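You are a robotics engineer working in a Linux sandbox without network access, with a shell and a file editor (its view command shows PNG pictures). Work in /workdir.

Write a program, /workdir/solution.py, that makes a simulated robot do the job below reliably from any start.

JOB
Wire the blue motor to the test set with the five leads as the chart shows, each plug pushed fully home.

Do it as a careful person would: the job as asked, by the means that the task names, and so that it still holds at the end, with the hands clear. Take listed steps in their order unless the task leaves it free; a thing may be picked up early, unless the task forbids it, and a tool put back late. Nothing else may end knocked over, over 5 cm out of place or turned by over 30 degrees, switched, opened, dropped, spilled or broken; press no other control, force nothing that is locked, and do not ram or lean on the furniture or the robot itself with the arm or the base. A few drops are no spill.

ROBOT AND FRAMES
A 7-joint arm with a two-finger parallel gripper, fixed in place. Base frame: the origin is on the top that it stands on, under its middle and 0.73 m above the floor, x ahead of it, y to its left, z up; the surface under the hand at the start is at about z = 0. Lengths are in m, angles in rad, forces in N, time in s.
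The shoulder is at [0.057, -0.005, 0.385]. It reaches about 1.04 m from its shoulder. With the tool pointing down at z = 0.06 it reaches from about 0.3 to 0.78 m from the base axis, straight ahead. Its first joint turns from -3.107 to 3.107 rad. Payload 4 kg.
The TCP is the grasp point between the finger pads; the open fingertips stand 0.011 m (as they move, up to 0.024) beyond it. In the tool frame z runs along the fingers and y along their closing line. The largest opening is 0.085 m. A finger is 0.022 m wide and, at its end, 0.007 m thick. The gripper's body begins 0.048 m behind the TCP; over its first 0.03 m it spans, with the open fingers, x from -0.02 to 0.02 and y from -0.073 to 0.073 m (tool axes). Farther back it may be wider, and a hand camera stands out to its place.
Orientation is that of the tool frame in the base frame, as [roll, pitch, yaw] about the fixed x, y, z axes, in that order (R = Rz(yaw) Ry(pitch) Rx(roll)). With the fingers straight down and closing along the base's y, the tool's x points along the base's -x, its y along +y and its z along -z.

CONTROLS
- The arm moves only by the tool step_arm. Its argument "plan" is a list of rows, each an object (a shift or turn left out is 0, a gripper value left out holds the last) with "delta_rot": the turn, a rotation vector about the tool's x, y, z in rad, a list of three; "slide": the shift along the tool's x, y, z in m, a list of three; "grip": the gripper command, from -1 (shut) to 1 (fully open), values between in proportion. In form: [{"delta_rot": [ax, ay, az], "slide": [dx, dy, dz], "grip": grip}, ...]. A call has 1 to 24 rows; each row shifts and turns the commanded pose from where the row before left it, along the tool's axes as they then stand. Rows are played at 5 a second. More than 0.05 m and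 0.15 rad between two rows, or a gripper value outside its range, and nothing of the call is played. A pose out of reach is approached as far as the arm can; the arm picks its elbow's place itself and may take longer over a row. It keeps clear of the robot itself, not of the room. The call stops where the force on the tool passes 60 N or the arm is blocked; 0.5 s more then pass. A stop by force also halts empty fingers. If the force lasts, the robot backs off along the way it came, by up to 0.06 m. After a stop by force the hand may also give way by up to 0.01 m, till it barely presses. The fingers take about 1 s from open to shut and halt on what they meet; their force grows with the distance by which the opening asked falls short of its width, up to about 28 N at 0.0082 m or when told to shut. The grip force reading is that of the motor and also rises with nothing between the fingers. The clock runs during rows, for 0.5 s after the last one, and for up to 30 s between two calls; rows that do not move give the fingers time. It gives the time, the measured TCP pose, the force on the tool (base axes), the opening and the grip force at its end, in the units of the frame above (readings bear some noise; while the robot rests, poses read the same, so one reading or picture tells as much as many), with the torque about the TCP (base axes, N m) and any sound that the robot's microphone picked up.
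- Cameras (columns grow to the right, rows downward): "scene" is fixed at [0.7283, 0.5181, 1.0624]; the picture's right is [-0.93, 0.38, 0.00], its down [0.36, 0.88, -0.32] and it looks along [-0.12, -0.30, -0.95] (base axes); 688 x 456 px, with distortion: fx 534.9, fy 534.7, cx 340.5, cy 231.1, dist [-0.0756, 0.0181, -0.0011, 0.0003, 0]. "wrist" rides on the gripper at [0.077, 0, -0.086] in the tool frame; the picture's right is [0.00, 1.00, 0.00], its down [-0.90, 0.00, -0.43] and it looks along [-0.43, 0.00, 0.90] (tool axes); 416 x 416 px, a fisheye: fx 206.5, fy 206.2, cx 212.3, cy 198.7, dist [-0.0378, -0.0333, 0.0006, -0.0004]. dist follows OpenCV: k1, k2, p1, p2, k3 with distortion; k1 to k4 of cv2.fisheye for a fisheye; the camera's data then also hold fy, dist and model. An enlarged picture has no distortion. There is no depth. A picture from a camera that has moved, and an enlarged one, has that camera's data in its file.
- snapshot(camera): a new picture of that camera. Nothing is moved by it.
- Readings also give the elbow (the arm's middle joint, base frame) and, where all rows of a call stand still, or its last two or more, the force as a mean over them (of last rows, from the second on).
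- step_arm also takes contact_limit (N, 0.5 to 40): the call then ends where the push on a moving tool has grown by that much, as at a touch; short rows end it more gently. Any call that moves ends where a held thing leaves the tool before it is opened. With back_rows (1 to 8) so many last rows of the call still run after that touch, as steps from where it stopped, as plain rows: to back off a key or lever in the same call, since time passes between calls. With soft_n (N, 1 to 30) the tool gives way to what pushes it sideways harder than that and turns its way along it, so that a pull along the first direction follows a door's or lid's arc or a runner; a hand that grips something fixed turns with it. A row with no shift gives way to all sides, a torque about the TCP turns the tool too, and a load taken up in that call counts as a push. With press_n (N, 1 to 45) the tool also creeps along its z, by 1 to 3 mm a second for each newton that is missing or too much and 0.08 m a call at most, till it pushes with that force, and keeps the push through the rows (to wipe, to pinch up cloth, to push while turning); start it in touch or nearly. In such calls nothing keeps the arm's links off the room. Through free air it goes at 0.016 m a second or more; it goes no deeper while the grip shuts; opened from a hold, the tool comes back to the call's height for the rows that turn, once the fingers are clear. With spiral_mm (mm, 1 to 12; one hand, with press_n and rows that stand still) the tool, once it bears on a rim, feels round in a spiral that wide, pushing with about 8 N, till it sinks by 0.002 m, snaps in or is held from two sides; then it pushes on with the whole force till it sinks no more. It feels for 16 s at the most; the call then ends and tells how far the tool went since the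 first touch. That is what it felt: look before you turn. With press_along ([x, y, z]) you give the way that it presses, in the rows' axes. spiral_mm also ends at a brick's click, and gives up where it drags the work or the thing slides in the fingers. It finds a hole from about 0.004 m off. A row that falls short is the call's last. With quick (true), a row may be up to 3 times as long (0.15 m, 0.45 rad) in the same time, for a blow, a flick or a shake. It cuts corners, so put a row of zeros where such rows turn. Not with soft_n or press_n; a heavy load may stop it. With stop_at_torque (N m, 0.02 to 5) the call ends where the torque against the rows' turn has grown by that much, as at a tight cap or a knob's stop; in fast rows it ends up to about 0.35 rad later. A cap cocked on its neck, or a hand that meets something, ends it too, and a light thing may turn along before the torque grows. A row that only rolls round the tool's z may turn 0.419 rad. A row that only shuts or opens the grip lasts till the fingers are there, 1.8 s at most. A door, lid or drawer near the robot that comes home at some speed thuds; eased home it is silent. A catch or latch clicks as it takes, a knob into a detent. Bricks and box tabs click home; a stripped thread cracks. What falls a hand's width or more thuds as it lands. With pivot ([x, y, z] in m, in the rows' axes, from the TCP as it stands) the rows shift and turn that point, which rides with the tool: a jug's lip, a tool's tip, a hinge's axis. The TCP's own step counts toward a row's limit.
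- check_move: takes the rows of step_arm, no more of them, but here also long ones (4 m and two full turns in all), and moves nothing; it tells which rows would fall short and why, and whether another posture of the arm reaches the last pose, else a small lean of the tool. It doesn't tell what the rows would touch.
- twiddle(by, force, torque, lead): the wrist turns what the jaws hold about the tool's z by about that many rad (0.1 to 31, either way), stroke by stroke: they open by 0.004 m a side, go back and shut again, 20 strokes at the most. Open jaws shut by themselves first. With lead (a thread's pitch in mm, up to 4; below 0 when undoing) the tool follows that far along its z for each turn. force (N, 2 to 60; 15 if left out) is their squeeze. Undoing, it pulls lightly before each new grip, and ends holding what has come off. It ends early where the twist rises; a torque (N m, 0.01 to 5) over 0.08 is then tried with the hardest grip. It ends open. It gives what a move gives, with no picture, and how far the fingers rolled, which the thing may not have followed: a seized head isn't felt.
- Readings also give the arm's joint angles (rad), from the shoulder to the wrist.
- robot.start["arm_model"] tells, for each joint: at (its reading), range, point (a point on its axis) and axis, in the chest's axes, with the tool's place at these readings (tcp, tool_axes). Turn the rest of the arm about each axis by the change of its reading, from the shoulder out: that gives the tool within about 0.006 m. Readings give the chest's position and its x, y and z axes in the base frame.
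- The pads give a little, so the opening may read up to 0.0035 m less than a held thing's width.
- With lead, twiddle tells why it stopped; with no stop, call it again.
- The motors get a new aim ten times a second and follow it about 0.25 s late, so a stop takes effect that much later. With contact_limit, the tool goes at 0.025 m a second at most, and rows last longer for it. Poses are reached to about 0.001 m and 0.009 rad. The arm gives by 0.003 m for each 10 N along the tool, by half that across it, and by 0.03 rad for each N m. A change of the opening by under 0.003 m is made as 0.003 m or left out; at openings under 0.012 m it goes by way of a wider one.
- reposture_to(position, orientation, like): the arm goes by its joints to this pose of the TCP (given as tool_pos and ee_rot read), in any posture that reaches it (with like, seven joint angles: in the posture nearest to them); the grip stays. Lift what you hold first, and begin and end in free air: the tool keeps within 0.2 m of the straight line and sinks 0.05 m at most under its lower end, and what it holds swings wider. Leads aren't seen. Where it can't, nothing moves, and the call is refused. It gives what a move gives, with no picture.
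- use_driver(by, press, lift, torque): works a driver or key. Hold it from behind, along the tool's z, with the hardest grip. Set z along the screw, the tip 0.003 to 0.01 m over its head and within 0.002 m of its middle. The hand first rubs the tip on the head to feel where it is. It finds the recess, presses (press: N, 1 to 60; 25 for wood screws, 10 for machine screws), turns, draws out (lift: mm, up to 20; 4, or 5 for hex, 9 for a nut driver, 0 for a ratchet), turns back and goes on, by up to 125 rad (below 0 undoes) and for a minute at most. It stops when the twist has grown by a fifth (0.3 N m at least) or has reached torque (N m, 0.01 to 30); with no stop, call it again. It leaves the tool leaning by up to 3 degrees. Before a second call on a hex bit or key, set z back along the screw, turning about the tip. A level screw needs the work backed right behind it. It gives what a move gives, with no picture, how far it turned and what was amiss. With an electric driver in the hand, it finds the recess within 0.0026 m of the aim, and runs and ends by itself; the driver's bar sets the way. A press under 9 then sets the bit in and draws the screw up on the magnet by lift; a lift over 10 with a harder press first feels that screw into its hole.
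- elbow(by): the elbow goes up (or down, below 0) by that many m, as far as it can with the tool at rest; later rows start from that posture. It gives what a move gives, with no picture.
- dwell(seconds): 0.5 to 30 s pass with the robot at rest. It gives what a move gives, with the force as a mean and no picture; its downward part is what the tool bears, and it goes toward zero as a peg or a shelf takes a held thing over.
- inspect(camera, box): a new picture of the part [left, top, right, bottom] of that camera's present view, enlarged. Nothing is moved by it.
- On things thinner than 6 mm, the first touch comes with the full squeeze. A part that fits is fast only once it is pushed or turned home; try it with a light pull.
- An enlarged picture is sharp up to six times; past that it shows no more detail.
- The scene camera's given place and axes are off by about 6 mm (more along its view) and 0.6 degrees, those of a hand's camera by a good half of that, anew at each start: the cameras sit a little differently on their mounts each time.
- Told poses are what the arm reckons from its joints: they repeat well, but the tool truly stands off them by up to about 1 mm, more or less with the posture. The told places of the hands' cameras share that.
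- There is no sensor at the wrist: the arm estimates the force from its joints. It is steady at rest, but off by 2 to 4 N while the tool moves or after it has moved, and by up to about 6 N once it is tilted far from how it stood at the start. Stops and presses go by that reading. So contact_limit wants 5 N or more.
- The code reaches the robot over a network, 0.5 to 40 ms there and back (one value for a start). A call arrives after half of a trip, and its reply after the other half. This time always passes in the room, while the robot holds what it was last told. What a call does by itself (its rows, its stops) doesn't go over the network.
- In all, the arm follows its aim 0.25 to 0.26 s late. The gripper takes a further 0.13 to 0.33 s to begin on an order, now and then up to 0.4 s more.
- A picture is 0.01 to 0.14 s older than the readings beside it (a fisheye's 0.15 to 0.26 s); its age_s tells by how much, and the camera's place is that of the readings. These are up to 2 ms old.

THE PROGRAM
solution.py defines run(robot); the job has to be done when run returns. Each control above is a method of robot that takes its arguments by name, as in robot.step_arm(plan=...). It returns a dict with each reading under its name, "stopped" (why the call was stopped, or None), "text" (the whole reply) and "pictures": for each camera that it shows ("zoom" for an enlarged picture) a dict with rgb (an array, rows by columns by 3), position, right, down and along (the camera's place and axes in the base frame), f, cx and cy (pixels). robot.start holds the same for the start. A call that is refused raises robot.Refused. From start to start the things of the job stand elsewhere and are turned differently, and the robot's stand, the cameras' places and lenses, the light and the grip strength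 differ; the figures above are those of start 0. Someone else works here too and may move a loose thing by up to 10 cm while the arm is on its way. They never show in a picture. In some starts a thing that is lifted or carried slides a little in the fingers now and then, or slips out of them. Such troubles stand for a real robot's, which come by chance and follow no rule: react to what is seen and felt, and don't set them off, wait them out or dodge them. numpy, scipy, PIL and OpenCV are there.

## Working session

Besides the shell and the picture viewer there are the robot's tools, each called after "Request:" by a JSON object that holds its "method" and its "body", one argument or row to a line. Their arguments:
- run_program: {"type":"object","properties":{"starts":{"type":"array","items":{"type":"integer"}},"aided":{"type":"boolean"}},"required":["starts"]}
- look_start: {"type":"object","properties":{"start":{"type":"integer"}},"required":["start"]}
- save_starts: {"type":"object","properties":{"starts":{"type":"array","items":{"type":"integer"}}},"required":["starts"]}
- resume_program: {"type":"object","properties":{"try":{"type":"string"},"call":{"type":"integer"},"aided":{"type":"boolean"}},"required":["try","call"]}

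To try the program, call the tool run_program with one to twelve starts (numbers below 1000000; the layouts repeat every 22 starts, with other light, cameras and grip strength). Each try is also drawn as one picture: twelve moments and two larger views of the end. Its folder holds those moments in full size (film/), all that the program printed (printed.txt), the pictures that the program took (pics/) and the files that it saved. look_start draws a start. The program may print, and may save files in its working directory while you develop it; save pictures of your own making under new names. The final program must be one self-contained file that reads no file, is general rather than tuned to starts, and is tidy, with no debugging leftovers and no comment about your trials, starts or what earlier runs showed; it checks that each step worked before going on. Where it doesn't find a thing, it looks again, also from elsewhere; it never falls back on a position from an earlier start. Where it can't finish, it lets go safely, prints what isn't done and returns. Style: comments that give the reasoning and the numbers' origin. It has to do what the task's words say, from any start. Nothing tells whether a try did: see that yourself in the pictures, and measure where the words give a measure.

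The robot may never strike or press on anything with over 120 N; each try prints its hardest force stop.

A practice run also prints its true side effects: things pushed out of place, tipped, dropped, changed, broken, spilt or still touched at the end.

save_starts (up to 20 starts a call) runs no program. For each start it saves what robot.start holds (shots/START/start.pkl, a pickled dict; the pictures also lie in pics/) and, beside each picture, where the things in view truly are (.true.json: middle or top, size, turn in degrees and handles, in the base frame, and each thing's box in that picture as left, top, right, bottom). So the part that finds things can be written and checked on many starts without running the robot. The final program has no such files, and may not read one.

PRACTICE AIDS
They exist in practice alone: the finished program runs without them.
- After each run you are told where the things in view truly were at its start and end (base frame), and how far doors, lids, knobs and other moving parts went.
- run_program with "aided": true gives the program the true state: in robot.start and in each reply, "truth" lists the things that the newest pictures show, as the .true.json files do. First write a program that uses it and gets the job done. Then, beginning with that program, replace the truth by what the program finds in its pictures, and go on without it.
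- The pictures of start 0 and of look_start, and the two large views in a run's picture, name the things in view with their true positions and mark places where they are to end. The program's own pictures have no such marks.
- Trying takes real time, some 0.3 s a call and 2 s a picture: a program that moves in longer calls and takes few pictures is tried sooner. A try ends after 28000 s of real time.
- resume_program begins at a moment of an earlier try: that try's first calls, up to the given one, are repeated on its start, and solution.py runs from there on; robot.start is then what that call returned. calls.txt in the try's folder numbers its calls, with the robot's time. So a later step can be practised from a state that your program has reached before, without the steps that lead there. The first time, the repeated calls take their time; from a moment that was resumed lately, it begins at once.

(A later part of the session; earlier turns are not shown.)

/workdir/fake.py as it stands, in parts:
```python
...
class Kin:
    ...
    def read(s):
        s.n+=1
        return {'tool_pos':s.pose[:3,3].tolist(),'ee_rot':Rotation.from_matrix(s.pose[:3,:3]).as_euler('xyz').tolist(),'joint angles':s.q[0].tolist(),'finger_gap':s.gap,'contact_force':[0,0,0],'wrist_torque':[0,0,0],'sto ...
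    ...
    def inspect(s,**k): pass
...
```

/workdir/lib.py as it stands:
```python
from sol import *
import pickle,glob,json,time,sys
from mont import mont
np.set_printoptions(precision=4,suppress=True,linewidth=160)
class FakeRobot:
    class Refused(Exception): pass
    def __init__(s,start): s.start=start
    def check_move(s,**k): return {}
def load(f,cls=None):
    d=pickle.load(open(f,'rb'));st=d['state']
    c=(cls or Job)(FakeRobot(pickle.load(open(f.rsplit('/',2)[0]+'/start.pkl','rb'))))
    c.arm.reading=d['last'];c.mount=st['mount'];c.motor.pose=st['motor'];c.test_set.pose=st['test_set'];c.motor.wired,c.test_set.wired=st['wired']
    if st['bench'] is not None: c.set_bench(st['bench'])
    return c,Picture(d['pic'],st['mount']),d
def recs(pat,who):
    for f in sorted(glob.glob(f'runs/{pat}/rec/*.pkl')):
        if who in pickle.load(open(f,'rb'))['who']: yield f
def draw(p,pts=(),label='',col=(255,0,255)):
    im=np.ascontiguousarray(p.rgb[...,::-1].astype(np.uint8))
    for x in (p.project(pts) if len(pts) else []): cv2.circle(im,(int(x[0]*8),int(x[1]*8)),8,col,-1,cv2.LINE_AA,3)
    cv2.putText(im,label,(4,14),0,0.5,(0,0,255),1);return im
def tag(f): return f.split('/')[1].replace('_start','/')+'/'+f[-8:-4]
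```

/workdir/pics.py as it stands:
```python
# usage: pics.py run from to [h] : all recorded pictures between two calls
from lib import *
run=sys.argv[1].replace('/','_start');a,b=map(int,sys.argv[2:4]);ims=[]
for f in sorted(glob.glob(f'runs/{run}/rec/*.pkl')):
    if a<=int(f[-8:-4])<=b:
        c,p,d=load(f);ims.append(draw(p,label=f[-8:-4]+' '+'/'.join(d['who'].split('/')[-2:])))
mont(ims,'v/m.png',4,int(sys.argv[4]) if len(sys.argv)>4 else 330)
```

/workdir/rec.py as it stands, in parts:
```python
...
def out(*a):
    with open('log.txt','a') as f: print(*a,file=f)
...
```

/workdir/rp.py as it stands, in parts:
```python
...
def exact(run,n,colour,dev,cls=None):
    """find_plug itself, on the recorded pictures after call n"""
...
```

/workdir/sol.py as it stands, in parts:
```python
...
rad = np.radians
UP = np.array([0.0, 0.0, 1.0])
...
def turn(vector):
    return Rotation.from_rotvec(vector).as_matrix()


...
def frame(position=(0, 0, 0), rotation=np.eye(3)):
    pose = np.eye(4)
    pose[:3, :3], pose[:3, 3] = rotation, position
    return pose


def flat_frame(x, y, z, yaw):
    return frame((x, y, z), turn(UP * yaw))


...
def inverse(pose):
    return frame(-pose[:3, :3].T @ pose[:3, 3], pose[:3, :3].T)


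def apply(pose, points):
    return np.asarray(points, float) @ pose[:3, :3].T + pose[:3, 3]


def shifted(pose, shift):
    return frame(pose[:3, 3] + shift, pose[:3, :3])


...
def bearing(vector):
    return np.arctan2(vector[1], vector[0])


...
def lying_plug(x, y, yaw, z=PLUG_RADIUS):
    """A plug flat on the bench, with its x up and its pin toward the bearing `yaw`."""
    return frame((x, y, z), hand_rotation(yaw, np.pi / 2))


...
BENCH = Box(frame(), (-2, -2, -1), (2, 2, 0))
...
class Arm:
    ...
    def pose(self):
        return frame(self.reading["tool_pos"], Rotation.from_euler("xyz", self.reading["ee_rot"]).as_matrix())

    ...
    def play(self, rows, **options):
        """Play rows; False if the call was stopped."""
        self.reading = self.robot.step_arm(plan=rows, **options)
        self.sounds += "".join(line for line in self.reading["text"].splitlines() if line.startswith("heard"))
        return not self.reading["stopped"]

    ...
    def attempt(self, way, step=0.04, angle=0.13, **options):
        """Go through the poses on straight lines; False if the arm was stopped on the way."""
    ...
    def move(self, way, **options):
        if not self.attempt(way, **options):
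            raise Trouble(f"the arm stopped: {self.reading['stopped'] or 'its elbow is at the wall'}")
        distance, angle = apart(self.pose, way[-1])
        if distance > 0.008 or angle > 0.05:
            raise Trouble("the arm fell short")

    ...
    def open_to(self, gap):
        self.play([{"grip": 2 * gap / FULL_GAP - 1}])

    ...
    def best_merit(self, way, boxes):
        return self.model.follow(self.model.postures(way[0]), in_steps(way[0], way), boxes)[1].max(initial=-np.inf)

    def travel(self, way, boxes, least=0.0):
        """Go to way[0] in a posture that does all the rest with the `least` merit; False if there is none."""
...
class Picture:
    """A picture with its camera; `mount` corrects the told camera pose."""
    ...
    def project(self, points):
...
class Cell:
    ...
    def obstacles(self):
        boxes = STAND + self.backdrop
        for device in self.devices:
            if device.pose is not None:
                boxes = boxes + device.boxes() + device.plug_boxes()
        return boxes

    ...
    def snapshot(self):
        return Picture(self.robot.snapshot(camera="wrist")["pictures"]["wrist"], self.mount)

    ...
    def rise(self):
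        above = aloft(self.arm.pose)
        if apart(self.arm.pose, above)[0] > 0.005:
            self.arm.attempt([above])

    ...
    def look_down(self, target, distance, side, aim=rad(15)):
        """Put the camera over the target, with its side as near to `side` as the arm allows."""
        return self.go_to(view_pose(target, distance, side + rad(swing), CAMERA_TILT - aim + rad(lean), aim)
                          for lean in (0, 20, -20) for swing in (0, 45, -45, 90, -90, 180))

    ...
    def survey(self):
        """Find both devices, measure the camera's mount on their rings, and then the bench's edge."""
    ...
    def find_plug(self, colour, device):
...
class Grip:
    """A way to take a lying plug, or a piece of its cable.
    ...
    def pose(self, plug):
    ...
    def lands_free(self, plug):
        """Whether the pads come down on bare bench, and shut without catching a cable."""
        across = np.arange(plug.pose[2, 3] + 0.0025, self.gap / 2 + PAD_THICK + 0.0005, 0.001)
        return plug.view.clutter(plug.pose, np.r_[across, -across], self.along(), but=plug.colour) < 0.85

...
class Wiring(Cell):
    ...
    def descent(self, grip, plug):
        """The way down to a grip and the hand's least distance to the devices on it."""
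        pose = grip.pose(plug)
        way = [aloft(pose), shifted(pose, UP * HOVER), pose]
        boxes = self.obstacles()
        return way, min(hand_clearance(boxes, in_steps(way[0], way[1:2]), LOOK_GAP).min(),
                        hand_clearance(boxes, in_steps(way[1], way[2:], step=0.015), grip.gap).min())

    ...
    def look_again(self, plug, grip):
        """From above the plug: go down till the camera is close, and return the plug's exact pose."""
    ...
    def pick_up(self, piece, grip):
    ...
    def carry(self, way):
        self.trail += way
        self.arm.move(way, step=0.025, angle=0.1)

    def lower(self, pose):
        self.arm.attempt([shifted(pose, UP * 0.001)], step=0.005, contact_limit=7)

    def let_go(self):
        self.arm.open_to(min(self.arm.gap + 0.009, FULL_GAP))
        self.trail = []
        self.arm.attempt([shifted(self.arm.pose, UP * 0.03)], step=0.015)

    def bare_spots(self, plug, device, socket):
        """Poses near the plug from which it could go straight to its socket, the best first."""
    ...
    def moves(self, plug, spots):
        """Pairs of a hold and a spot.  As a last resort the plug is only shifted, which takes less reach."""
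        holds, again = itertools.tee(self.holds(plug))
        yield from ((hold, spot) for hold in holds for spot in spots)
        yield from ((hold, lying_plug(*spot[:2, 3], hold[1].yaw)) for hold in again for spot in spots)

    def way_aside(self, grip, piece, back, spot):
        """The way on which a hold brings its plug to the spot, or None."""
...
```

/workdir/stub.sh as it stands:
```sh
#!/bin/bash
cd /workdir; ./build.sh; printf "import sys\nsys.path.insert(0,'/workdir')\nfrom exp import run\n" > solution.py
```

View /workdir/v/m.png

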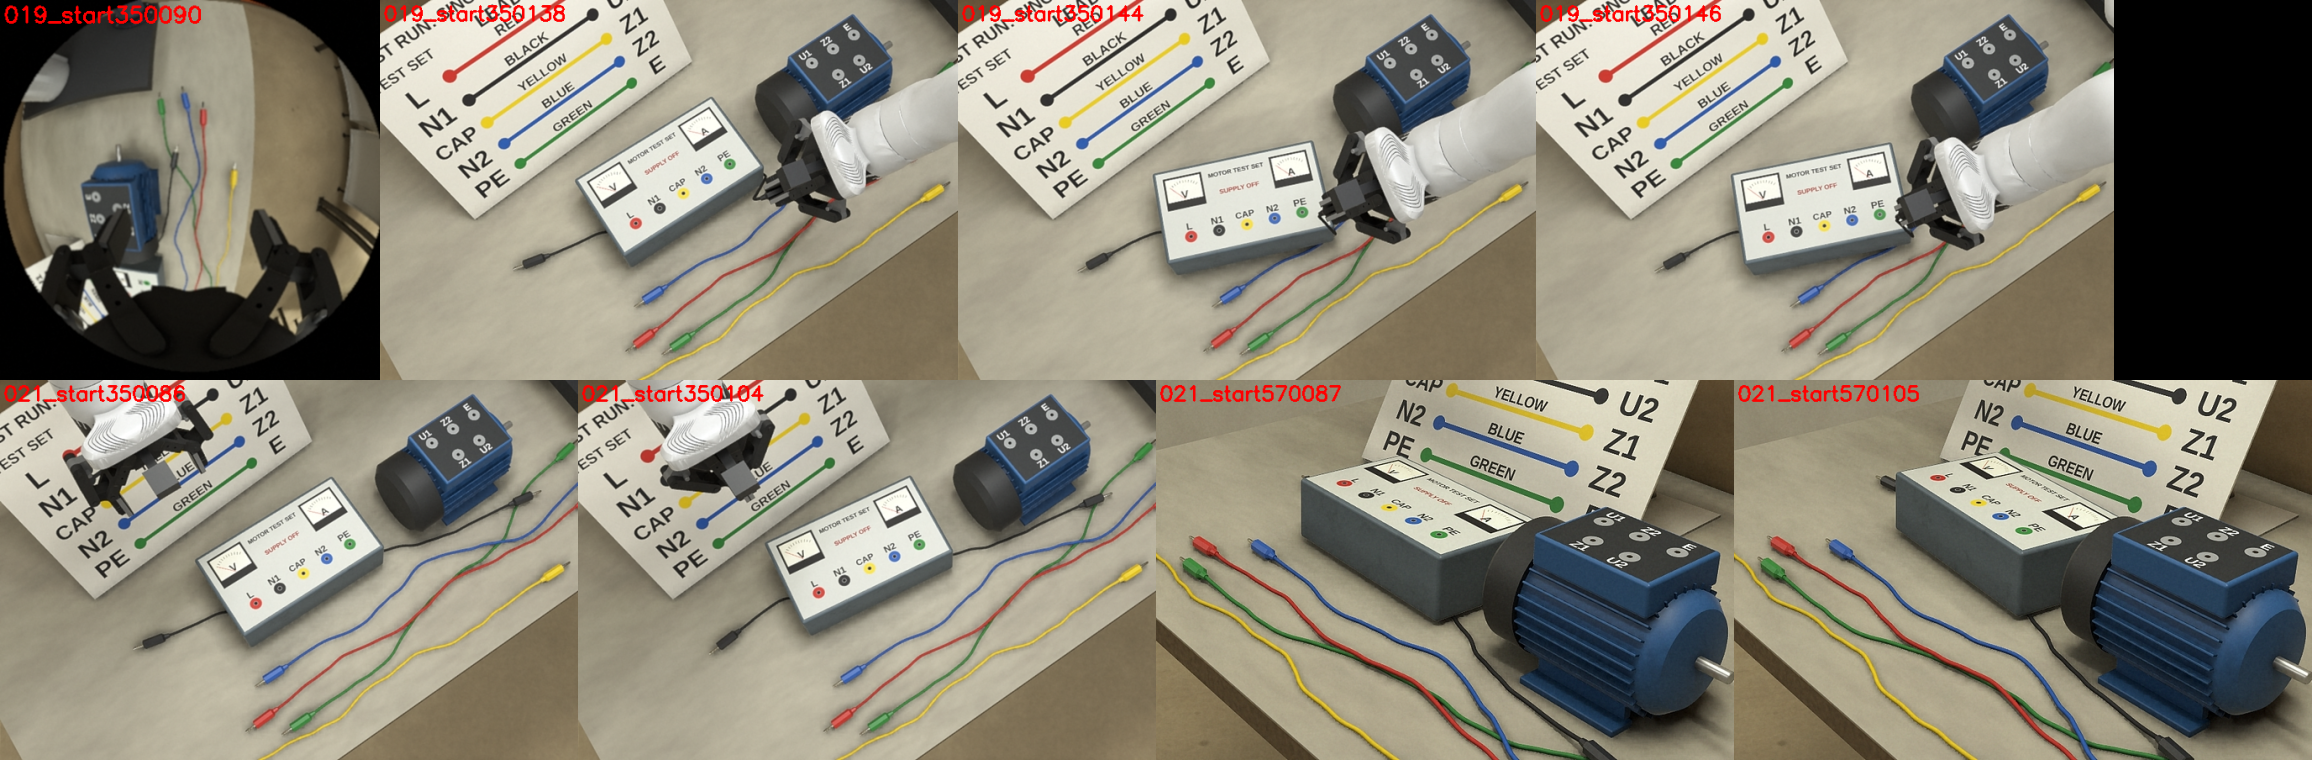

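```bash
cd /workdir; sed -n 120,245p src/a_base.py; awk '/def cable\(/,/^$/' src/c_plugs.py; cat > trap.py <<'E'
from sol import *
from rec import out
def shot(c,dev,half=.22):
    p=Picture(c.robot.start['pictures']['scene'],np.eye(4))
    px=p.project(apply(dev.pose,[(x,y,z) for x in(-half+.03,half+.03) for y in(-.1,.16) for z in(-dev.height,0)]))
    lo=np.maximum(px.min(0),0);hi=np.minimum(px.max(0),(687,455))
    c.robot.inspect(camera='scene',box=np.r_[lo,hi].astype(int).tolist())
PLANS={13:[(80,5,12),(45,8,14),(45,45,20),(45,70,26),(45,70,26),(45,70,28),(45,70,28)],
       35:[(80,5,12),(45,8,14),(25,20,16),(25,40,20),(25,40,24),(25,50,26),(25,50,28)],
       57:[(80,5,12),(45,8,14),(25,20,16),(25,40,20),(25,40,24),(25,60,26),(25,60,28)],
       79:[(90,5,12),(90,5,16),(90,60,22),(90,75,26),(90,75,28),(90,75,28),(90,75,28)]}
def go(c,n):
    c.survey();arm=c.arm;S=c.test_set
    T=flat_frame(*S.pose[:2,3],0,bearing(S.pose[:3,0]))
    plug=c.find_plug('black',c.motor);shot(c,S)
    P=apply(T,(-.12,.07,.0))
    R0=np.linalg.norm(plug.middle-P);out('DBG free',round(R0,3),apply(inverse(T),plug.middle).round(3))
    az0=np.degrees(bearing(T[:3,:3].T@plug.pose[:3,2]))%360
    def d(az,el): return T[:3,:3]@np.array([np.cos(rad(az))*np.cos(rad(el)),np.sin(rad(az))*np.cos(rad(el)),np.sin(rad(el))])
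    def at(held,az,el,r,part):
        p=lying_plug(0,0,bearing(d(az,0)));p=p@frame(rotation=turn([0,rad(el*part),0]))
        p[:3,3]=P+d(az,el)*r+UP*.02*(el<30)+p[:3,2]*.015
        return p@inverse(held)
    plan=PLANS[n];found=None
    for part in (.7,.4):
      for grip in [Grip(b,.018,rad(t),rad(r),f) for t,f in((20,True),(0,True),(0,False),(35,True),(20,False)) for b in(.015,) for r in(0,12,-12)]:
        if c.descent(grip,plug.pose)[1]<.003: continue
        down=c.descent(grip,plug.pose)[0];held=inverse(down[-1])@plug.pose
        way=[shifted(down[-1],UP*.02)]+[at(held,a,8,R0-.03,part) for a in np.linspace(165,plan[0][0],4)]
        rest=[at(held,a,e,R0+.01*i,part) for i,(a,e,_) in enumerate(plan)]
        if arm.travel(down+way+rest,c.obstacles()+[BENCH],.1): found=grip;break
      if found: break
    out('DBG grip',found and vars(found),part)
    if not found: return
    c.pick_up(c.look_again(plug,grip),grip)
    arm.move(way,step=.02,angle=.1);before=None
    for az,el,F in plan:
        if before and before!=(az,el):
            r=np.linalg.norm(apply(arm.pose@held,(0,0,-.015))-P)
            arm.attempt([shifted(arm.pose,-d(*before)*.015)],step=.01)
            arm.attempt([at(held,(az+before[0])/2,(el+before[1])/2,r-.03,part),at(held,az,el,r-.03,part)],step=.01,angle=.08,contact_limit=12)
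        before=(az,el)
        ok=arm.play([{}]*10,press_n=F,press_along=(arm.pose[:3,:3].T@d(az,el)).tolist())
        g=apply(arm.pose@held,(0,0,-.015))
        out('DBG pull',az,el,F,ok,(apply(inverse(T),g)*1000).round().astype(int),'r',round(np.linalg.norm(g-P),3),(T[:3,:3].T@arm.force).round().astype(int),round(arm.gap*1000,1),arm.sounds)
        shot(c,S)
        if arm.gap<.005: break
    arm.attempt([shifted(arm.pose,-d(*before)*.04)],step=.005);shot(c,S)
    arm.open_to(.03);c.rise();c.look_down(S.pose[:3,3]+c.bench[:3,1]*.1,.35,bearing(c.bench[:3,1]));c.snapshot()
E
./stub.sh
```

```text
    return np.arctan2(vector[1], vector[0])


def wrap(angle):
    return (angle + np.pi) % (2 * np.pi) - np.pi


def hand_rotation(side, tilt):
    """Fingers down with the camera toward the bearing `side`, then tilted that way."""
    return turn(UP * side) @ np.diag([1.0, -1.0, -1.0]) @ turn([0, tilt, 0])


def lying_plug(x, y, yaw, z=PLUG_RADIUS):
    """A plug flat on the bench, with its x up and its pin toward the bearing `yaw`."""
    return frame((x, y, z), hand_rotation(yaw, np.pi / 2))


# ---------------------------------------------------------------- what the hand can hit

@functools.lru_cache(maxsize=None)
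def hand_points(gap):
    """Points on the hand's outline, 0.01 m apart or less, in the tool frame."""
    inner = gap / 2
    # Blocks as (x from, x to, y from, y to, z from, z to), mirrored in y; taken from
    # side and front views of the hand.
    blocks = [(-PAD_HALF, PAD_HALF, inner, inner + PAD_THICK, 0.014, TIP_Z),
              (-PAD_HALF, PAD_HALF, inner, inner + 0.013, -0.015, 0.014),
              (-0.015, 0.015, inner, inner + 0.034, -0.030, -0.015),
              (-0.015, 0.015, inner, 0.050 + inner / 2, -0.048, -0.030),
              (-0.016, 0.016, 0.0, 0.065 + inner / 5, -0.085, -0.048),
              (-0.021, 0.021, 0.0, 0.043, -0.103, -0.060),
              (-0.055, -0.032, 0.0, 0.022, -0.127, -0.084),     # box opposite the camera
              (0.063, 0.099, 0.0, 0.014, -0.120, -0.084),       # camera
              (0.035, 0.079, 0.0, 0.047, -0.167, -0.139)]       # vision module
    points = []
    for block in blocks:
        axes = [np.linspace(a, b, int(np.ceil((b - a) / 0.01)) + 1)
                for a, b in zip(block[::2], block[1::2])]
        grid = np.array(list(itertools.product(*axes)))
        on_face = np.isclose(grid, block[::2]) | np.isclose(grid, block[1::2])
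        points += [grid[on_face.sum(1) >= 2] * (1, side, 1) for side in (1, -1)]
    around = np.linspace(0, 2 * np.pi, 16, endpoint=False)
    points += [np.c_[0.039 * np.cos(around), 0.039 * np.sin(around), np.full(16, z)]
               for z in np.arange(-0.103, -0.26, -0.015)]
    return np.vstack(points)


class Box:
    def __init__(self, pose, low, high):
        low, high = np.array(low, float), np.array(high, float)
        self.pose = pose @ frame((low + high) / 2)
        self.half = (high - low) / 2

    def distance(self, points):
        out = np.abs((points - self.pose[:3, 3]) @ self.pose[:3, :3]) - self.half
        return np.linalg.norm(np.maximum(out, 0), axis=-1) + np.minimum(out.max(-1), 0)

    def corners(self):
        return apply(self.pose, self.half * list(itertools.product((-1, 1), repeat=3)))


def finger_boxes(pose, gap):
    """Boxes that hold all that the camera sees of the hand; opening draws the tips back."""
    tip = TIP_Z + 0.002 - 0.013 * (gap / FULL_GAP) ** 2
    blocks = [((-0.013, gap / 2 - 0.002, -0.02), (0.013, gap / 2 + 0.015, tip)),
              ((-0.02, gap / 2 - 0.012, -0.09), (0.02, 0.08, tip - 0.036)),
              ((-0.03, 0.0, -0.12), (0.03, 0.08, -0.045))]
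    return [Box(pose @ frame(rotation=turn(UP * half)), low, high) for low, high in blocks for half in (0, np.pi)]


def clearance(boxes, points):
    return np.min([box.distance(points) for box in boxes], axis=0)


def hand_clearance(boxes, poses, gap):
    """For each tool pose, the least distance from the hand to the boxes."""
    poses = np.asarray(poses)
    points = hand_points(round(gap, 3)) @ poses[:, :3, :3].transpose(0, 2, 1) + poses[:, None, :3, 3]
    return clearance(boxes, points).min(1)


# The robot's own stand (plate and pole) is fixed in the base frame.
STAND = [Box(frame(), (-0.10, -0.135, 0.0), (0.135, 0.225, 0.105)),
         Box(frame(), (-0.085, 0.135, 0.1), (-0.025, 0.195, 1.2))]
BENCH = Box(frame(), (-2, -2, -1), (2, 2, 0))
CABLE_ZONE = Box(frame(), (-2, -2, -1), (2, 2, 0.215))     # seated cables arch up to here


class Device:
    """The motor or the test set: its pose, its sockets and which of them are wired."""

    def __init__(self, name, height, sockets, solids):
        self.name, self.height, self.sockets, self.solids = name, height, sockets, solids
        self.pose = None
        self.wired = {}
        self.may_have_moved = False

    def socket(self, name):
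        return self.pose @ frame((*self.sockets[name], 0))

    def free_sockets(self):
        return [name for name in self.sockets if name not in self.wired]

    def boxes(self):
        return [Box(self.pose, low, high) for low, high in self.solids]

    def plug_boxes(self):
        """Seated plugs with their tapers; the cables above them give way."""
        return [Box(self.socket(name), (-half, -half, 0), (half, half, top))
                for name in self.wired for half, top in ((PLUG_RADIUS, BODY), (0.004, BODY + TAPER + 0.004))]


def new_motor():
    return Device("motor", MOTOR_HEIGHT, MOTOR_SOCKETS, [
        ((-0.058, -0.045, -0.04), (0.058, 0.045, 0.0)),           # terminal box
        ((-0.085, -0.058, -0.112), (0.113, 0.058, -0.045)),       # the round body: its waist,
        ((-0.085, -0.042, -0.138), (0.113, 0.042, -0.02)),        # its top and belly
        ((-0.054, -0.062, -0.138), (0.054, 0.062, -0.128)),       # feet
        ((-0.114, -0.007, -0.086), (-0.08, 0.007, -0.071))])      # shaft


def new_test_set():
    return Device("test set", SET_HEIGHT, SET_SOCKETS, [((-0.12, -0.07, -0.07), (0.12, 0.07, 0.0))])


# ---------------------------------------------------------------- the arm
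    def cable(self, plug):
        """Pieces of a plug's cable, each with its distance from the plug's front, as far as it can be followed."""
        point, heading = apply(plug.pose, (0, 0, -BODY - TAPER)) * (1, 1, 0) + UP * CABLE_RADIUS, plug.yaw + np.pi
        bends, step = rad(np.arange(-42, 43, 6)), 0.008
        for back in np.arange(BODY + TAPER + step, 0.3, step):
            ways = np.c_[np.cos(heading + bends), np.sin(heading + bends), np.zeros(len(bends))]
            # Looking 0.02 m ahead bridges the places where other cables cross it.
            paint = self.picture.sample(point + ways[:, None] * np.linspace(0.003, 0.02, 10)[:, None], self.paint[plug.colour])
            best = (paint.mean(1) - 0.15 * np.abs(bends)).argmax()
            point, heading = point + step * ways[best], heading + bends[best]
            if paint[best].mean() < 0.2 or not self.sees(point):
                return
            yield back, Plug(plug.colour, lying_plug(*point[:2], heading + np.pi, CABLE_RADIUS), paint[best].min(), self)
```

Request:
{"method": "run_program", "body": {
  "starts": [13,35,57,79],
  "aided": true
}}

```text
start 13: the program ran to its end; ended at 109 s after 89 calls; force stops 0; side effects: none; picture: runs/033_start13/film.png
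truly, at the start (base frame, m): red test lead middle [0.47, 0.303, 0.003]; red plug middle [0.779, 0.307, 0.006], turned -80.0 degrees; red plug middle [0.16, 0.306, 0.006], turned 84.0 degrees; black test lead middle [0.55, 0.184, 0.002]; black plug middle [0.852, 0.115, 0.006], turned -104.0 degrees; black plug middle [0.248, 0.25, 0.011], turned -62.0 degrees; yellow test lead middle [0.593, 0.362, 0.002]; yellow plug middle [0.902, 0.351, 0.006], turned 61.0 degrees; yellow plug middle [0.283, 0.372, 0.006], turned 49.0 degrees; blue test lead middle [0.428, 0.27, 0.003]; blue plug middle [0.733, 0.26, 0.006], turned 102.0 degrees; blue plug middle [0.127, 0.27, 0.006], turned 94.0 degrees; green test lead middle [0.435, 0.295, 0.002]; green plug middle [0.738, 0.341, 0.006], turned 64.0 degrees; green plug middle [0.137, 0.221, 0.006], turned 69.0 degrees; blue motor middle [0.326, 0.154, 0.069], turned -179.0 degrees
truly, at the end (base frame, m): red test lead middle [0.47, 0.303, 0.003]; red plug middle [0.779, 0.307, 0.006], turned -80.0 degrees; red plug middle [0.16, 0.306, 0.006], turned 84.0 degrees; black test lead middle [0.55, 0.184, 0.002]; black plug middle [0.852, 0.115, 0.006], turned -104.0 degrees; black plug middle [0.248, 0.25, 0.011], turned -62.0 degrees; yellow test lead middle [0.593, 0.362, 0.002]; yellow plug middle [0.902, 0.351, 0.006], turned 61.0 degrees; yellow plug middle [0.283, 0.372, 0.006], turned 49.0 degrees; blue test lead middle [0.428, 0.27, 0.003]; blue plug middle [0.733, 0.26, 0.006], turned 102.0 degrees; blue plug middle [0.127, 0.27, 0.006], turned 94.0 degrees; green test lead middle [0.435, 0.295, 0.002]; green plug middle [0.738, 0.341, 0.006], turned 64.0 degrees; green plug middle [0.137, 0.221, 0.006], turned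 69.0 degrees; blue motor middle [0.326, 0.154, 0.069], turned -179.0 degrees

start 35: the program ran to its end; ended at 113 s after 91 calls; force stops 0; side effects: none; picture: runs/033_start35/film.png
truly, at the start (base frame, m): red test lead middle [0.47, 0.303, 0.003]; red plug middle [0.779, 0.307, 0.006], turned -80.0 degrees; red plug middle [0.16, 0.306, 0.006], turned 84.0 degrees; black test lead middle [0.55, 0.184, 0.002]; black plug middle [0.852, 0.115, 0.006], turned -104.0 degrees; black plug middle [0.248, 0.25, 0.011], turned -62.0 degrees; yellow test lead middle [0.593, 0.362, 0.002]; yellow plug middle [0.902, 0.351, 0.006], turned 61.0 degrees; yellow plug middle [0.283, 0.372, 0.006], turned 49.0 degrees; blue test lead middle [0.428, 0.27, 0.003]; blue plug middle [0.733, 0.26, 0.006], turned 102.0 degrees; blue plug middle [0.127, 0.27, 0.006], turned 94.0 degrees; green test lead middle [0.435, 0.295, 0.002]; green plug middle [0.738, 0.341, 0.006], turned 64.0 degrees; green plug middle [0.137, 0.221, 0.006], turned 69.0 degrees; wiring chart middle [0.686, -0.104, 0.133], turned -175.0 degrees
truly, at the end (base frame, m): red test lead middle [0.47, 0.303, 0.003]; red plug middle [0.779, 0.307, 0.006], turned -80.0 degrees; red plug middle [0.16, 0.306, 0.006], turned 84.0 degrees; black test lead middle [0.55, 0.184, 0.002]; black plug middle [0.852, 0.115, 0.006], turned -104.0 degrees; black plug middle [0.248, 0.25, 0.011], turned -62.0 degrees; yellow test lead middle [0.593, 0.362, 0.002]; yellow plug middle [0.902, 0.351, 0.006], turned 61.0 degrees; yellow plug middle [0.283, 0.372, 0.006], turned 49.0 degrees; blue test lead middle [0.428, 0.27, 0.003]; blue plug middle [0.733, 0.26, 0.006], turned 102.0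 degrees; blue plug middle [0.127, 0.27, 0.006], turned 94.0 degrees; green test lead middle [0.435, 0.295, 0.002]; green plug middle [0.738, 0.341, 0.006], turned 64.0 degrees; green plug middle [0.137, 0.221, 0.006], turned 69.0 degrees; blue motor middle [0.326, 0.154, 0.069], turned -179.0 degrees

start 57: the program ran to its end; ended at 115 s after 89 calls; force stops 0; side effects: none; picture: runs/033_start57/film.png
truly, at the start (base frame, m): red test lead middle [0.47, 0.303, 0.003]; red plug middle [0.779, 0.307, 0.006], turned -80.0 degrees; red plug middle [0.16, 0.306, 0.006], turned 84.0 degrees; black test lead middle [0.55, 0.184, 0.002]; black plug middle [0.248, 0.25, 0.011], turned -62.0 degrees; yellow test lead middle [0.593, 0.362, 0.002]; yellow plug middle [0.902, 0.351, 0.006], turned 61.0 degrees; yellow plug middle [0.283, 0.372, 0.006], turned 49.0 degrees; blue test lead middle [0.428, 0.27, 0.003]; blue plug middle [0.733, 0.26, 0.006], turned 102.0 degrees; blue plug middle [0.127, 0.27, 0.006], turned 94.0 degrees; green test lead middle [0.435, 0.295, 0.002]; green plug middle [0.738, 0.341, 0.006], turned 64.0 degrees; green plug middle [0.137, 0.221, 0.006], turned 69.0 degrees; blue motor middle [0.326, 0.154, 0.069], turned -179.0 degrees; motor test set middle [0.613, 0.139, 0.038], turned 179.0 degrees
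truly, at the end (base frame, m): red test lead middle [0.47, 0.303, 0.003]; red plug middle [0.779, 0.307, 0.006], turned -80.0 degrees; red plug middle [0.16, 0.306, 0.006], turned 84.0 degrees; black test lead middle [0.55, 0.184, 0.002]; black plug middle [0.852, 0.115, 0.006], turned -104.0 degrees; black plug middle [0.248, 0.25, 0.011], turned -62.0 degrees; yellow test lead middle [0.593, 0.362, 0.002]; yellow plug middle [0.902, 0.351, 0.006], turned 61.0 degrees; yellow plug middle [0.283, 0.372, 0.006], turned 49.0 degrees; blue test lead middle [0.428, 0.27, 0.003]; blue plug middle [0.733, 0.26, 0.006], turned 102.0 degrees; blue plug middle [0.127, 0.27, 0.006], turned 94.0 degrees; green test lead middle [0.435, 0.295, 0.002]; green plug middle [0.738, 0.341, 0.006], turned 64.0 degrees; green plug middle [0.137, 0.221, 0.006], turned 69.0 degrees; blue motor middle [0.326, 0.154, 0.069], turned -179.0 degrees

start 79: the program ran to its end; ended at 100 s after 88 calls; force stops 0; side effects: none; picture: runs/033_start79/film.png
truly, at the start (base frame, m): red test lead middle [0.47, 0.303, 0.003]; red plug middle [0.779, 0.307, 0.006], turned -80.0 degrees; red plug middle [0.16, 0.306, 0.006], turned 84.0 degrees; black test lead middle [0.55, 0.184, 0.002]; black plug middle [0.852, 0.115, 0.006], turned -104.0 degrees; black plug middle [0.248, 0.25, 0.011], turned -62.0 degrees; yellow test lead middle [0.593, 0.362, 0.002]; yellow plug middle [0.902, 0.351, 0.006], turned 61.0 degrees; yellow plug middle [0.283, 0.372, 0.006], turned 49.0 degrees; blue test lead middle [0.428, 0.27, 0.003]; blue plug middle [0.733, 0.26, 0.006], turned 102.0 degrees; blue plug middle [0.127, 0.27, 0.006], turned 94.0 degrees; green test lead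 middle [0.435, 0.295, 0.002]; green plug middle [0.738, 0.341, 0.006], turned 64.0 degrees; green plug middle [0.137, 0.221, 0.006], turned 69.0 degrees; blue motor middle [0.326, 0.154, 0.069], turned -179.0 degrees
truly, at the end (base frame, m): red test lead middle [0.47, 0.303, 0.003]; red plug middle [0.779, 0.307, 0.006], turned -80.0 degrees; red plug middle [0.16, 0.306, 0.006], turned 84.0 degrees; black test lead middle [0.55, 0.184, 0.002]; black plug middle [0.852, 0.115, 0.006], turned -104.0 degrees; black plug middle [0.248, 0.25, 0.011], turned -62.0 degrees; yellow test lead middle [0.593, 0.362, 0.002]; yellow plug middle [0.902, 0.351, 0.006], turned 61.0 degrees; yellow plug middle [0.283, 0.372, 0.006], turned 49.0 degrees; blue test lead middle [0.428, 0.27, 0.003]; blue plug middle [0.733, 0.26, 0.006], turned 102.0 degrees; blue plug middle [0.127, 0.27, 0.006], turned 94.0 degrees; green test lead middle [0.435, 0.295, 0.002]; green plug middle [0.738, 0.341, 0.006], turned 64.0 degrees; green plug middle [0.137, 0.221, 0.006], turned 69.0 degrees; blue motor middle [0.326, 0.154, 0.069], turned -179.0 degrees
```

```bash
cd /workdir; for r in runs/033_*; do grep DBG $r/log.txt | cut -c1-150; done; python pics.py 033/35 80 91 400; cat fake.py rp.py | head -70
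```

```text
DBG free 0.244 [-0.361  0.105  0.006]
DBG grip None 0.4
DBG ===== END 0 t 107.9 real 80
DBG free 0.243 [-0.36   0.106  0.006]
DBG grip None 0.4
DBG ===== END 0 t 112.4 real 81
DBG free 0.243 [-0.36   0.105  0.007]
DBG grip None 0.4
DBG ===== END 0 t 114.5 real 83
DBG free 0.244 [-0.361  0.106  0.007]
DBG grip None 0.4
DBG ===== END 0 t 99.0 real 76
"""Development only: a kinematic stand-in for the robot."""
from rp import *
class Kin:
    class Refused(Exception): pass
    def __init__(s,start,last):
        s.start=start;s.m=ArmModel(start);s.q=np.array([last['joint angles']]);s.gap=last['finger_gap'];s.held=.013;s.n=0
        s.pose=frame(*[p[0] for p in s.m.forward(s.q)[:2]])
    def read(s):
        s.n+=1
        return {'tool_pos':s.pose[:3,3].tolist(),'ee_rot':Rotation.from_matrix(s.pose[:3,:3]).as_euler('xyz').tolist(),'joint angles':s.q[0].tolist(),'finger_gap':s.gap,'contact_force':[0,0,0],'wrist_torque':[0,0,0],'stopped':None,'text':'','time_s':0}
    def step_arm(s,plan,**k):
        assert 1<=len(plan)<=24
        for r in plan:
            assert np.linalg.norm(r.get('slide',[0]))<=.05 and np.linalg.norm(r.get('delta_rot',[0]))<=.15
            s.pose=s.pose@frame(r.get('slide',(0,0,0)),turn(r.get('delta_rot',(0,0,0))));s.q=s.m.solve(s.q,s.pose,5)[0]
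            if 'grip' in r: s.gap=(r['grip']+1)/2*FULL_GAP or s.held
        return s.read()
    def reposture_to(s,position,orientation,like):
        s.q=np.array([like]);s.pose=frame(position,Rotation.from_euler('xyz',orientation).as_matrix());return s.read()
    def dwell(s,**k): return s.read()
    def elbow(s,**k): return s.read()
    def check_move(s,**k): return {}
    def inspect(s,**k): pass
def kin(c):
    c.robot=c.arm.robot=Kin(c.robot.start,c.arm.reading);c.arm.reading=c.robot.read()
    c.look_again=lambda plug,grip:(c.arm.move([shifted(grip.pose(plug.pose),UP*HOVER)]),plug.pose)[1];c.snapshot=lambda:None
    return c
def finds(run):
    """call numbers before each find_plug"""
    r=[];prev=''
    for f in sorted(glob.glob(f'runs/{run}/rec/*.pkl')):
        who=pickle.load(open(f,'rb'))['who']
        if 'overlook' in who and 'overlook' not in prev: r.append(int(f[-8:-4])-1)
        prev=who
    return r
# replay find_plug from records: rp(run, call number of the ===== line)
from lib import *
def rp(run,n,colour,cls=None):
    fs=[f for f in sorted(glob.glob(f'runs/{run}/rec/*.pkl')) if int(f[-8:-4])>n]
    ov=None
    for f in fs:
        who=pickle.load(open(f,'rb'))['who']
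        if 'overlook' in who: ov=f
        elif 'find_plug/look_closer' in who:
            c,p,d=load(ov,cls);eye=p.pose[:3,3]
            ray=p.pose[:3,:3]@[0,-np.sin(rad(15)),np.cos(rad(15))];centre=eye-ray*eye[2]/ray[2]
            c.overview=c.bench_view(p,centre,.36);c.loose=c.overview.plugs()
            c2,p2,_=load(f,cls);c.arm.reading=c2.arm.reading;c.enlarge=lambda pts:p2
            mid=p2.pose[:3,3]-p2.pose[:3,2]*p2.pose[2,3]/p2.pose[2,2]
            plug=min((x for x in c.loose if x.colour==colour),key=lambda x:np.linalg.norm(x.middle-mid),default=None)
            if plug is None: print('none',run,n);return
            c.loose.remove(plug);seen=c.look_closer(plug)
            if seen: return c,seen
def top(c,plug,marks=()):
    mid=c.on_bench(plug.middle);g=plane_grid(c.bench@frame((mid[0],-.16,.004)),.22,.18,.001)[::-1]
    im=np.ascontiguousarray(c.overview.picture.sample(g)[...,::-1].astype(np.uint8))
    px=lambda p:(int((c.on_bench(p)[0]-mid[0]+.22)*1000),int((.02-c.on_bench(p)[1])*1000))
    for m in [plug.pose]+list(marks): cv2.arrowedLine(im,px(apply(m,(0,0,-.04))),px(apply(m,(0,0,.016))),(255,0,255) if m is plug.pose else (255,255,0),1)
    return im
def exact(run,n,colour,dev,cls=None):
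    """find_plug itself, on the recorded pictures after call n"""
    fs=iter([f for f in sorted(glob.glob(f'runs/{run}/rec/*.pkl')) if int(f[-8:-4])>n and 'find_plug' in pickle.load(open(f,'rb'))['who']][:12])
    import itertools as it
    f0=next(fs);c=load(f0,cls)[0];fs=it.chain([f0],fs)
    def pic(*a):
        c2,p,d=load(next(fs),cls);c.arm.reading=c2.arm.reading;return p
    c.snapshot=c.enlarge=pic;c.look_down=lambda *a,**k:True
    plug=c.find_plug(colour,c.devices[dev]);del c.look_down
    return c,plug
```

View /workdir/v/m.png

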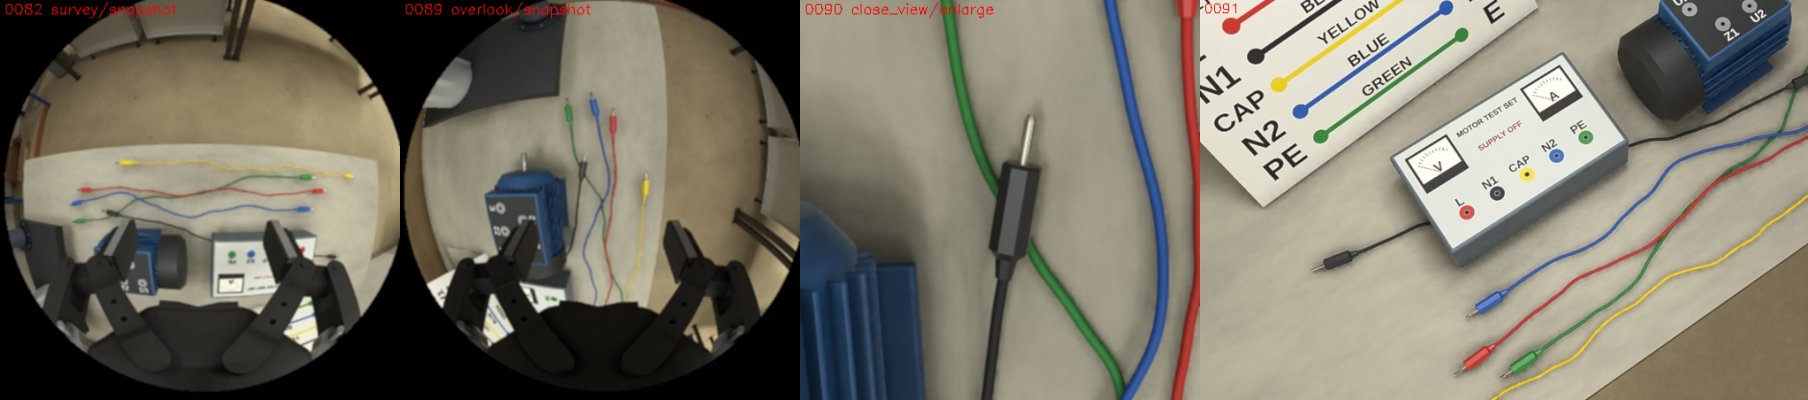

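```bash
cd /workdir; cat > t4.py <<'E'
from fake import *
c,plug=exact('033_start35',82,'black',0);arm=c.arm;S=c.test_set
T=flat_frame(*S.pose[:2,3],0,bearing(S.pose[:3,0]));P=apply(T,(-.12,.07,.0));R0=.243
print(S.pose.round(4))
def d(az,el): return T[:3,:3]@np.array([np.cos(rad(az))*np.cos(rad(el)),np.sin(rad(az))*np.cos(rad(el)),np.sin(rad(el))])
def at(held,az,el,r,part,yp):
    p=lying_plug(0,0,bearing(d(175+(az-175)*yp,0)));p=p@frame(rotation=turn([0,rad(el*part),0]))
    p[:3,3]=P+d(az,el)*r+UP*.02*(el<30)+p[:3,2]*.015
    return p@inverse(held)
B=c.obstacles()+[BENCH]
for t,f in((35,True),(20,True),(0,True),(0,False),(20,False),(35,False)):
  for r in (0,12,-12):
    grip=Grip(.015,.018,rad(t),rad(r),f);down,room=c.descent(grip,plug.pose);held=inverse(down[-1])@plug.pose
    res=[arm.best_merit(down,B)]
    if res[0]>0:
      for yp in(1,.6):
        way=[shifted(down[-1],UP*.02)]+[at(held,a,8,R0-.03,0,yp) for a in np.linspace(165,45,5)]
        res+=[arm.best_merit(down+way,B)]+[arm.best_merit(down+way+[at(held,25,40,R0+.03,part,yp),at(held,25,60,R0+.08,part,yp)],B) for part in(0,.4,.7)]
    print(t,f,r,round(room,3),np.round(res,2))
E
python t4.py
```

```text
[[ 0.9999  0.0111 -0.0042  0.613 ]
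 [-0.0111  0.9999 -0.0027  0.139 ]
 [ 0.0042  0.0028  1.      0.0731]
 [ 0.      0.      0.      1.    ]]
35 True 0 -0.002 [0.46 -inf -inf -inf -inf -inf -inf -inf -inf]
35 True 12 0.005 [0.97 -inf -inf -inf -inf -inf -inf -inf -inf]
35 True -12 -0.003 [-inf]
20 True 0 -0.005 [0.44 -inf -inf -inf -inf -inf -inf -inf -inf]
20 True 12 -0.003 [0.97 -inf -inf -inf -inf -inf -inf -inf -inf]
20 True -12 -0.011 [-inf]
0 True 0 -0.018 [0.73 0.73 0.73 0.73 0.72 0.73 0.73 0.73 0.67]
0 True 12 -0.007 [1.   0.82 0.75 0.82 0.79 -inf -inf -inf -inf]
0 True -12 -0.017 [0.19 0.19 0.19 0.19 0.19 0.19 0.19 0.19 -inf]
0 False 0 -0.018 [0.73 0.73 0.73 0.73 0.67 0.73 0.73 0.73 0.67]
0 False 12 -0.007 [1.   0.82 0.82 0.82 0.78 -inf -inf -inf -inf]
0 False -12 -0.017 [0.18 0.18 0.18 0.18 0.18 0.18 0.18 0.18 0.17]
20 False 0 -0.027 [0.7 0.7 0.7 0.7 0.7 0.7 0.7 0.7 0.7]
20 False 12 -0.012 [0.97 0.97 0.97 0.97 0.97 0.7  0.69 0.7  0.69]
20 False -12 -0.038 [0.61 0.61 0.61 0.61 0.61 0.61 0.61 0.61 0.61]
35 False 0 -0.032 [0.33 0.33 0.33 0.33 0.33 0.33 0.33 0.33 0.33]
35 False 12 -0.021 [0.58 0.58 0.58 0.58 0.58 0.58 0.58 0.58 0.58]
35 False -12 -0.042 [0.27 0.27 0.27 0.27 0.27 0.27 0.27 0.27 0.27]
```

```bash
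cd /workdir; python - <<'E'
s=open('trap.py').read()
s=s.replace("""    plug=c.find_plug('black',c.motor);shot(c,S)
""","""    plug=c.find_plug('black',c.motor);shot(c,S)
    spots=list(itertools.islice(c.bare_spots(plug,c.motor,'U2'),4));out('DBG spots',[apply(inverse(T),s[:3,3]).round(2).tolist() for s in spots])
    spots=[lying_plug(*apply(T,(-.345,.165,0))[:2],bearing(T[:3,0])+rad(165))]
    for (grip,piece,back),spot in c.moves(plug,spots):
        down,way=c.descent(grip,piece.pose)[0],c.way_aside(grip,piece,back,spot)
        if way and arm.travel(down+way,c.obstacles()+[BENCH]):
            out('DBG rough',np.round(list(vars(grip).values()),3),back)
            c.pick_up(c.look_again(plug,grip) if piece is plug else piece.pose,grip);c.carry(way[:-1]);c.lower(way[-1]);c.let_go();break
    plug=c.find_plug('black',c.motor);shot(c,S)
""").replace("R0=np.linalg.norm(plug.middle-P)","R0=.243").replace("((20,True),(0,True),(0,False),(35,True),(20,False))","((0,True),(0,False),(20,False))")
s=s.replace("Grip(b,.018,rad(t),rad(r),f)","Grip(b,.018,rad(t),rad(r),f,fl) for fl in(0,.0045)").replace("if c.descent(grip,plug.pose)[1]<.003: continue","if c.descent(grip,plug.pose)[1]<.003 or not(grip.floor or grip.lands_free(plug)): continue")
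open('trap.py','w').write(s)
E
```

```text
(no output)
```

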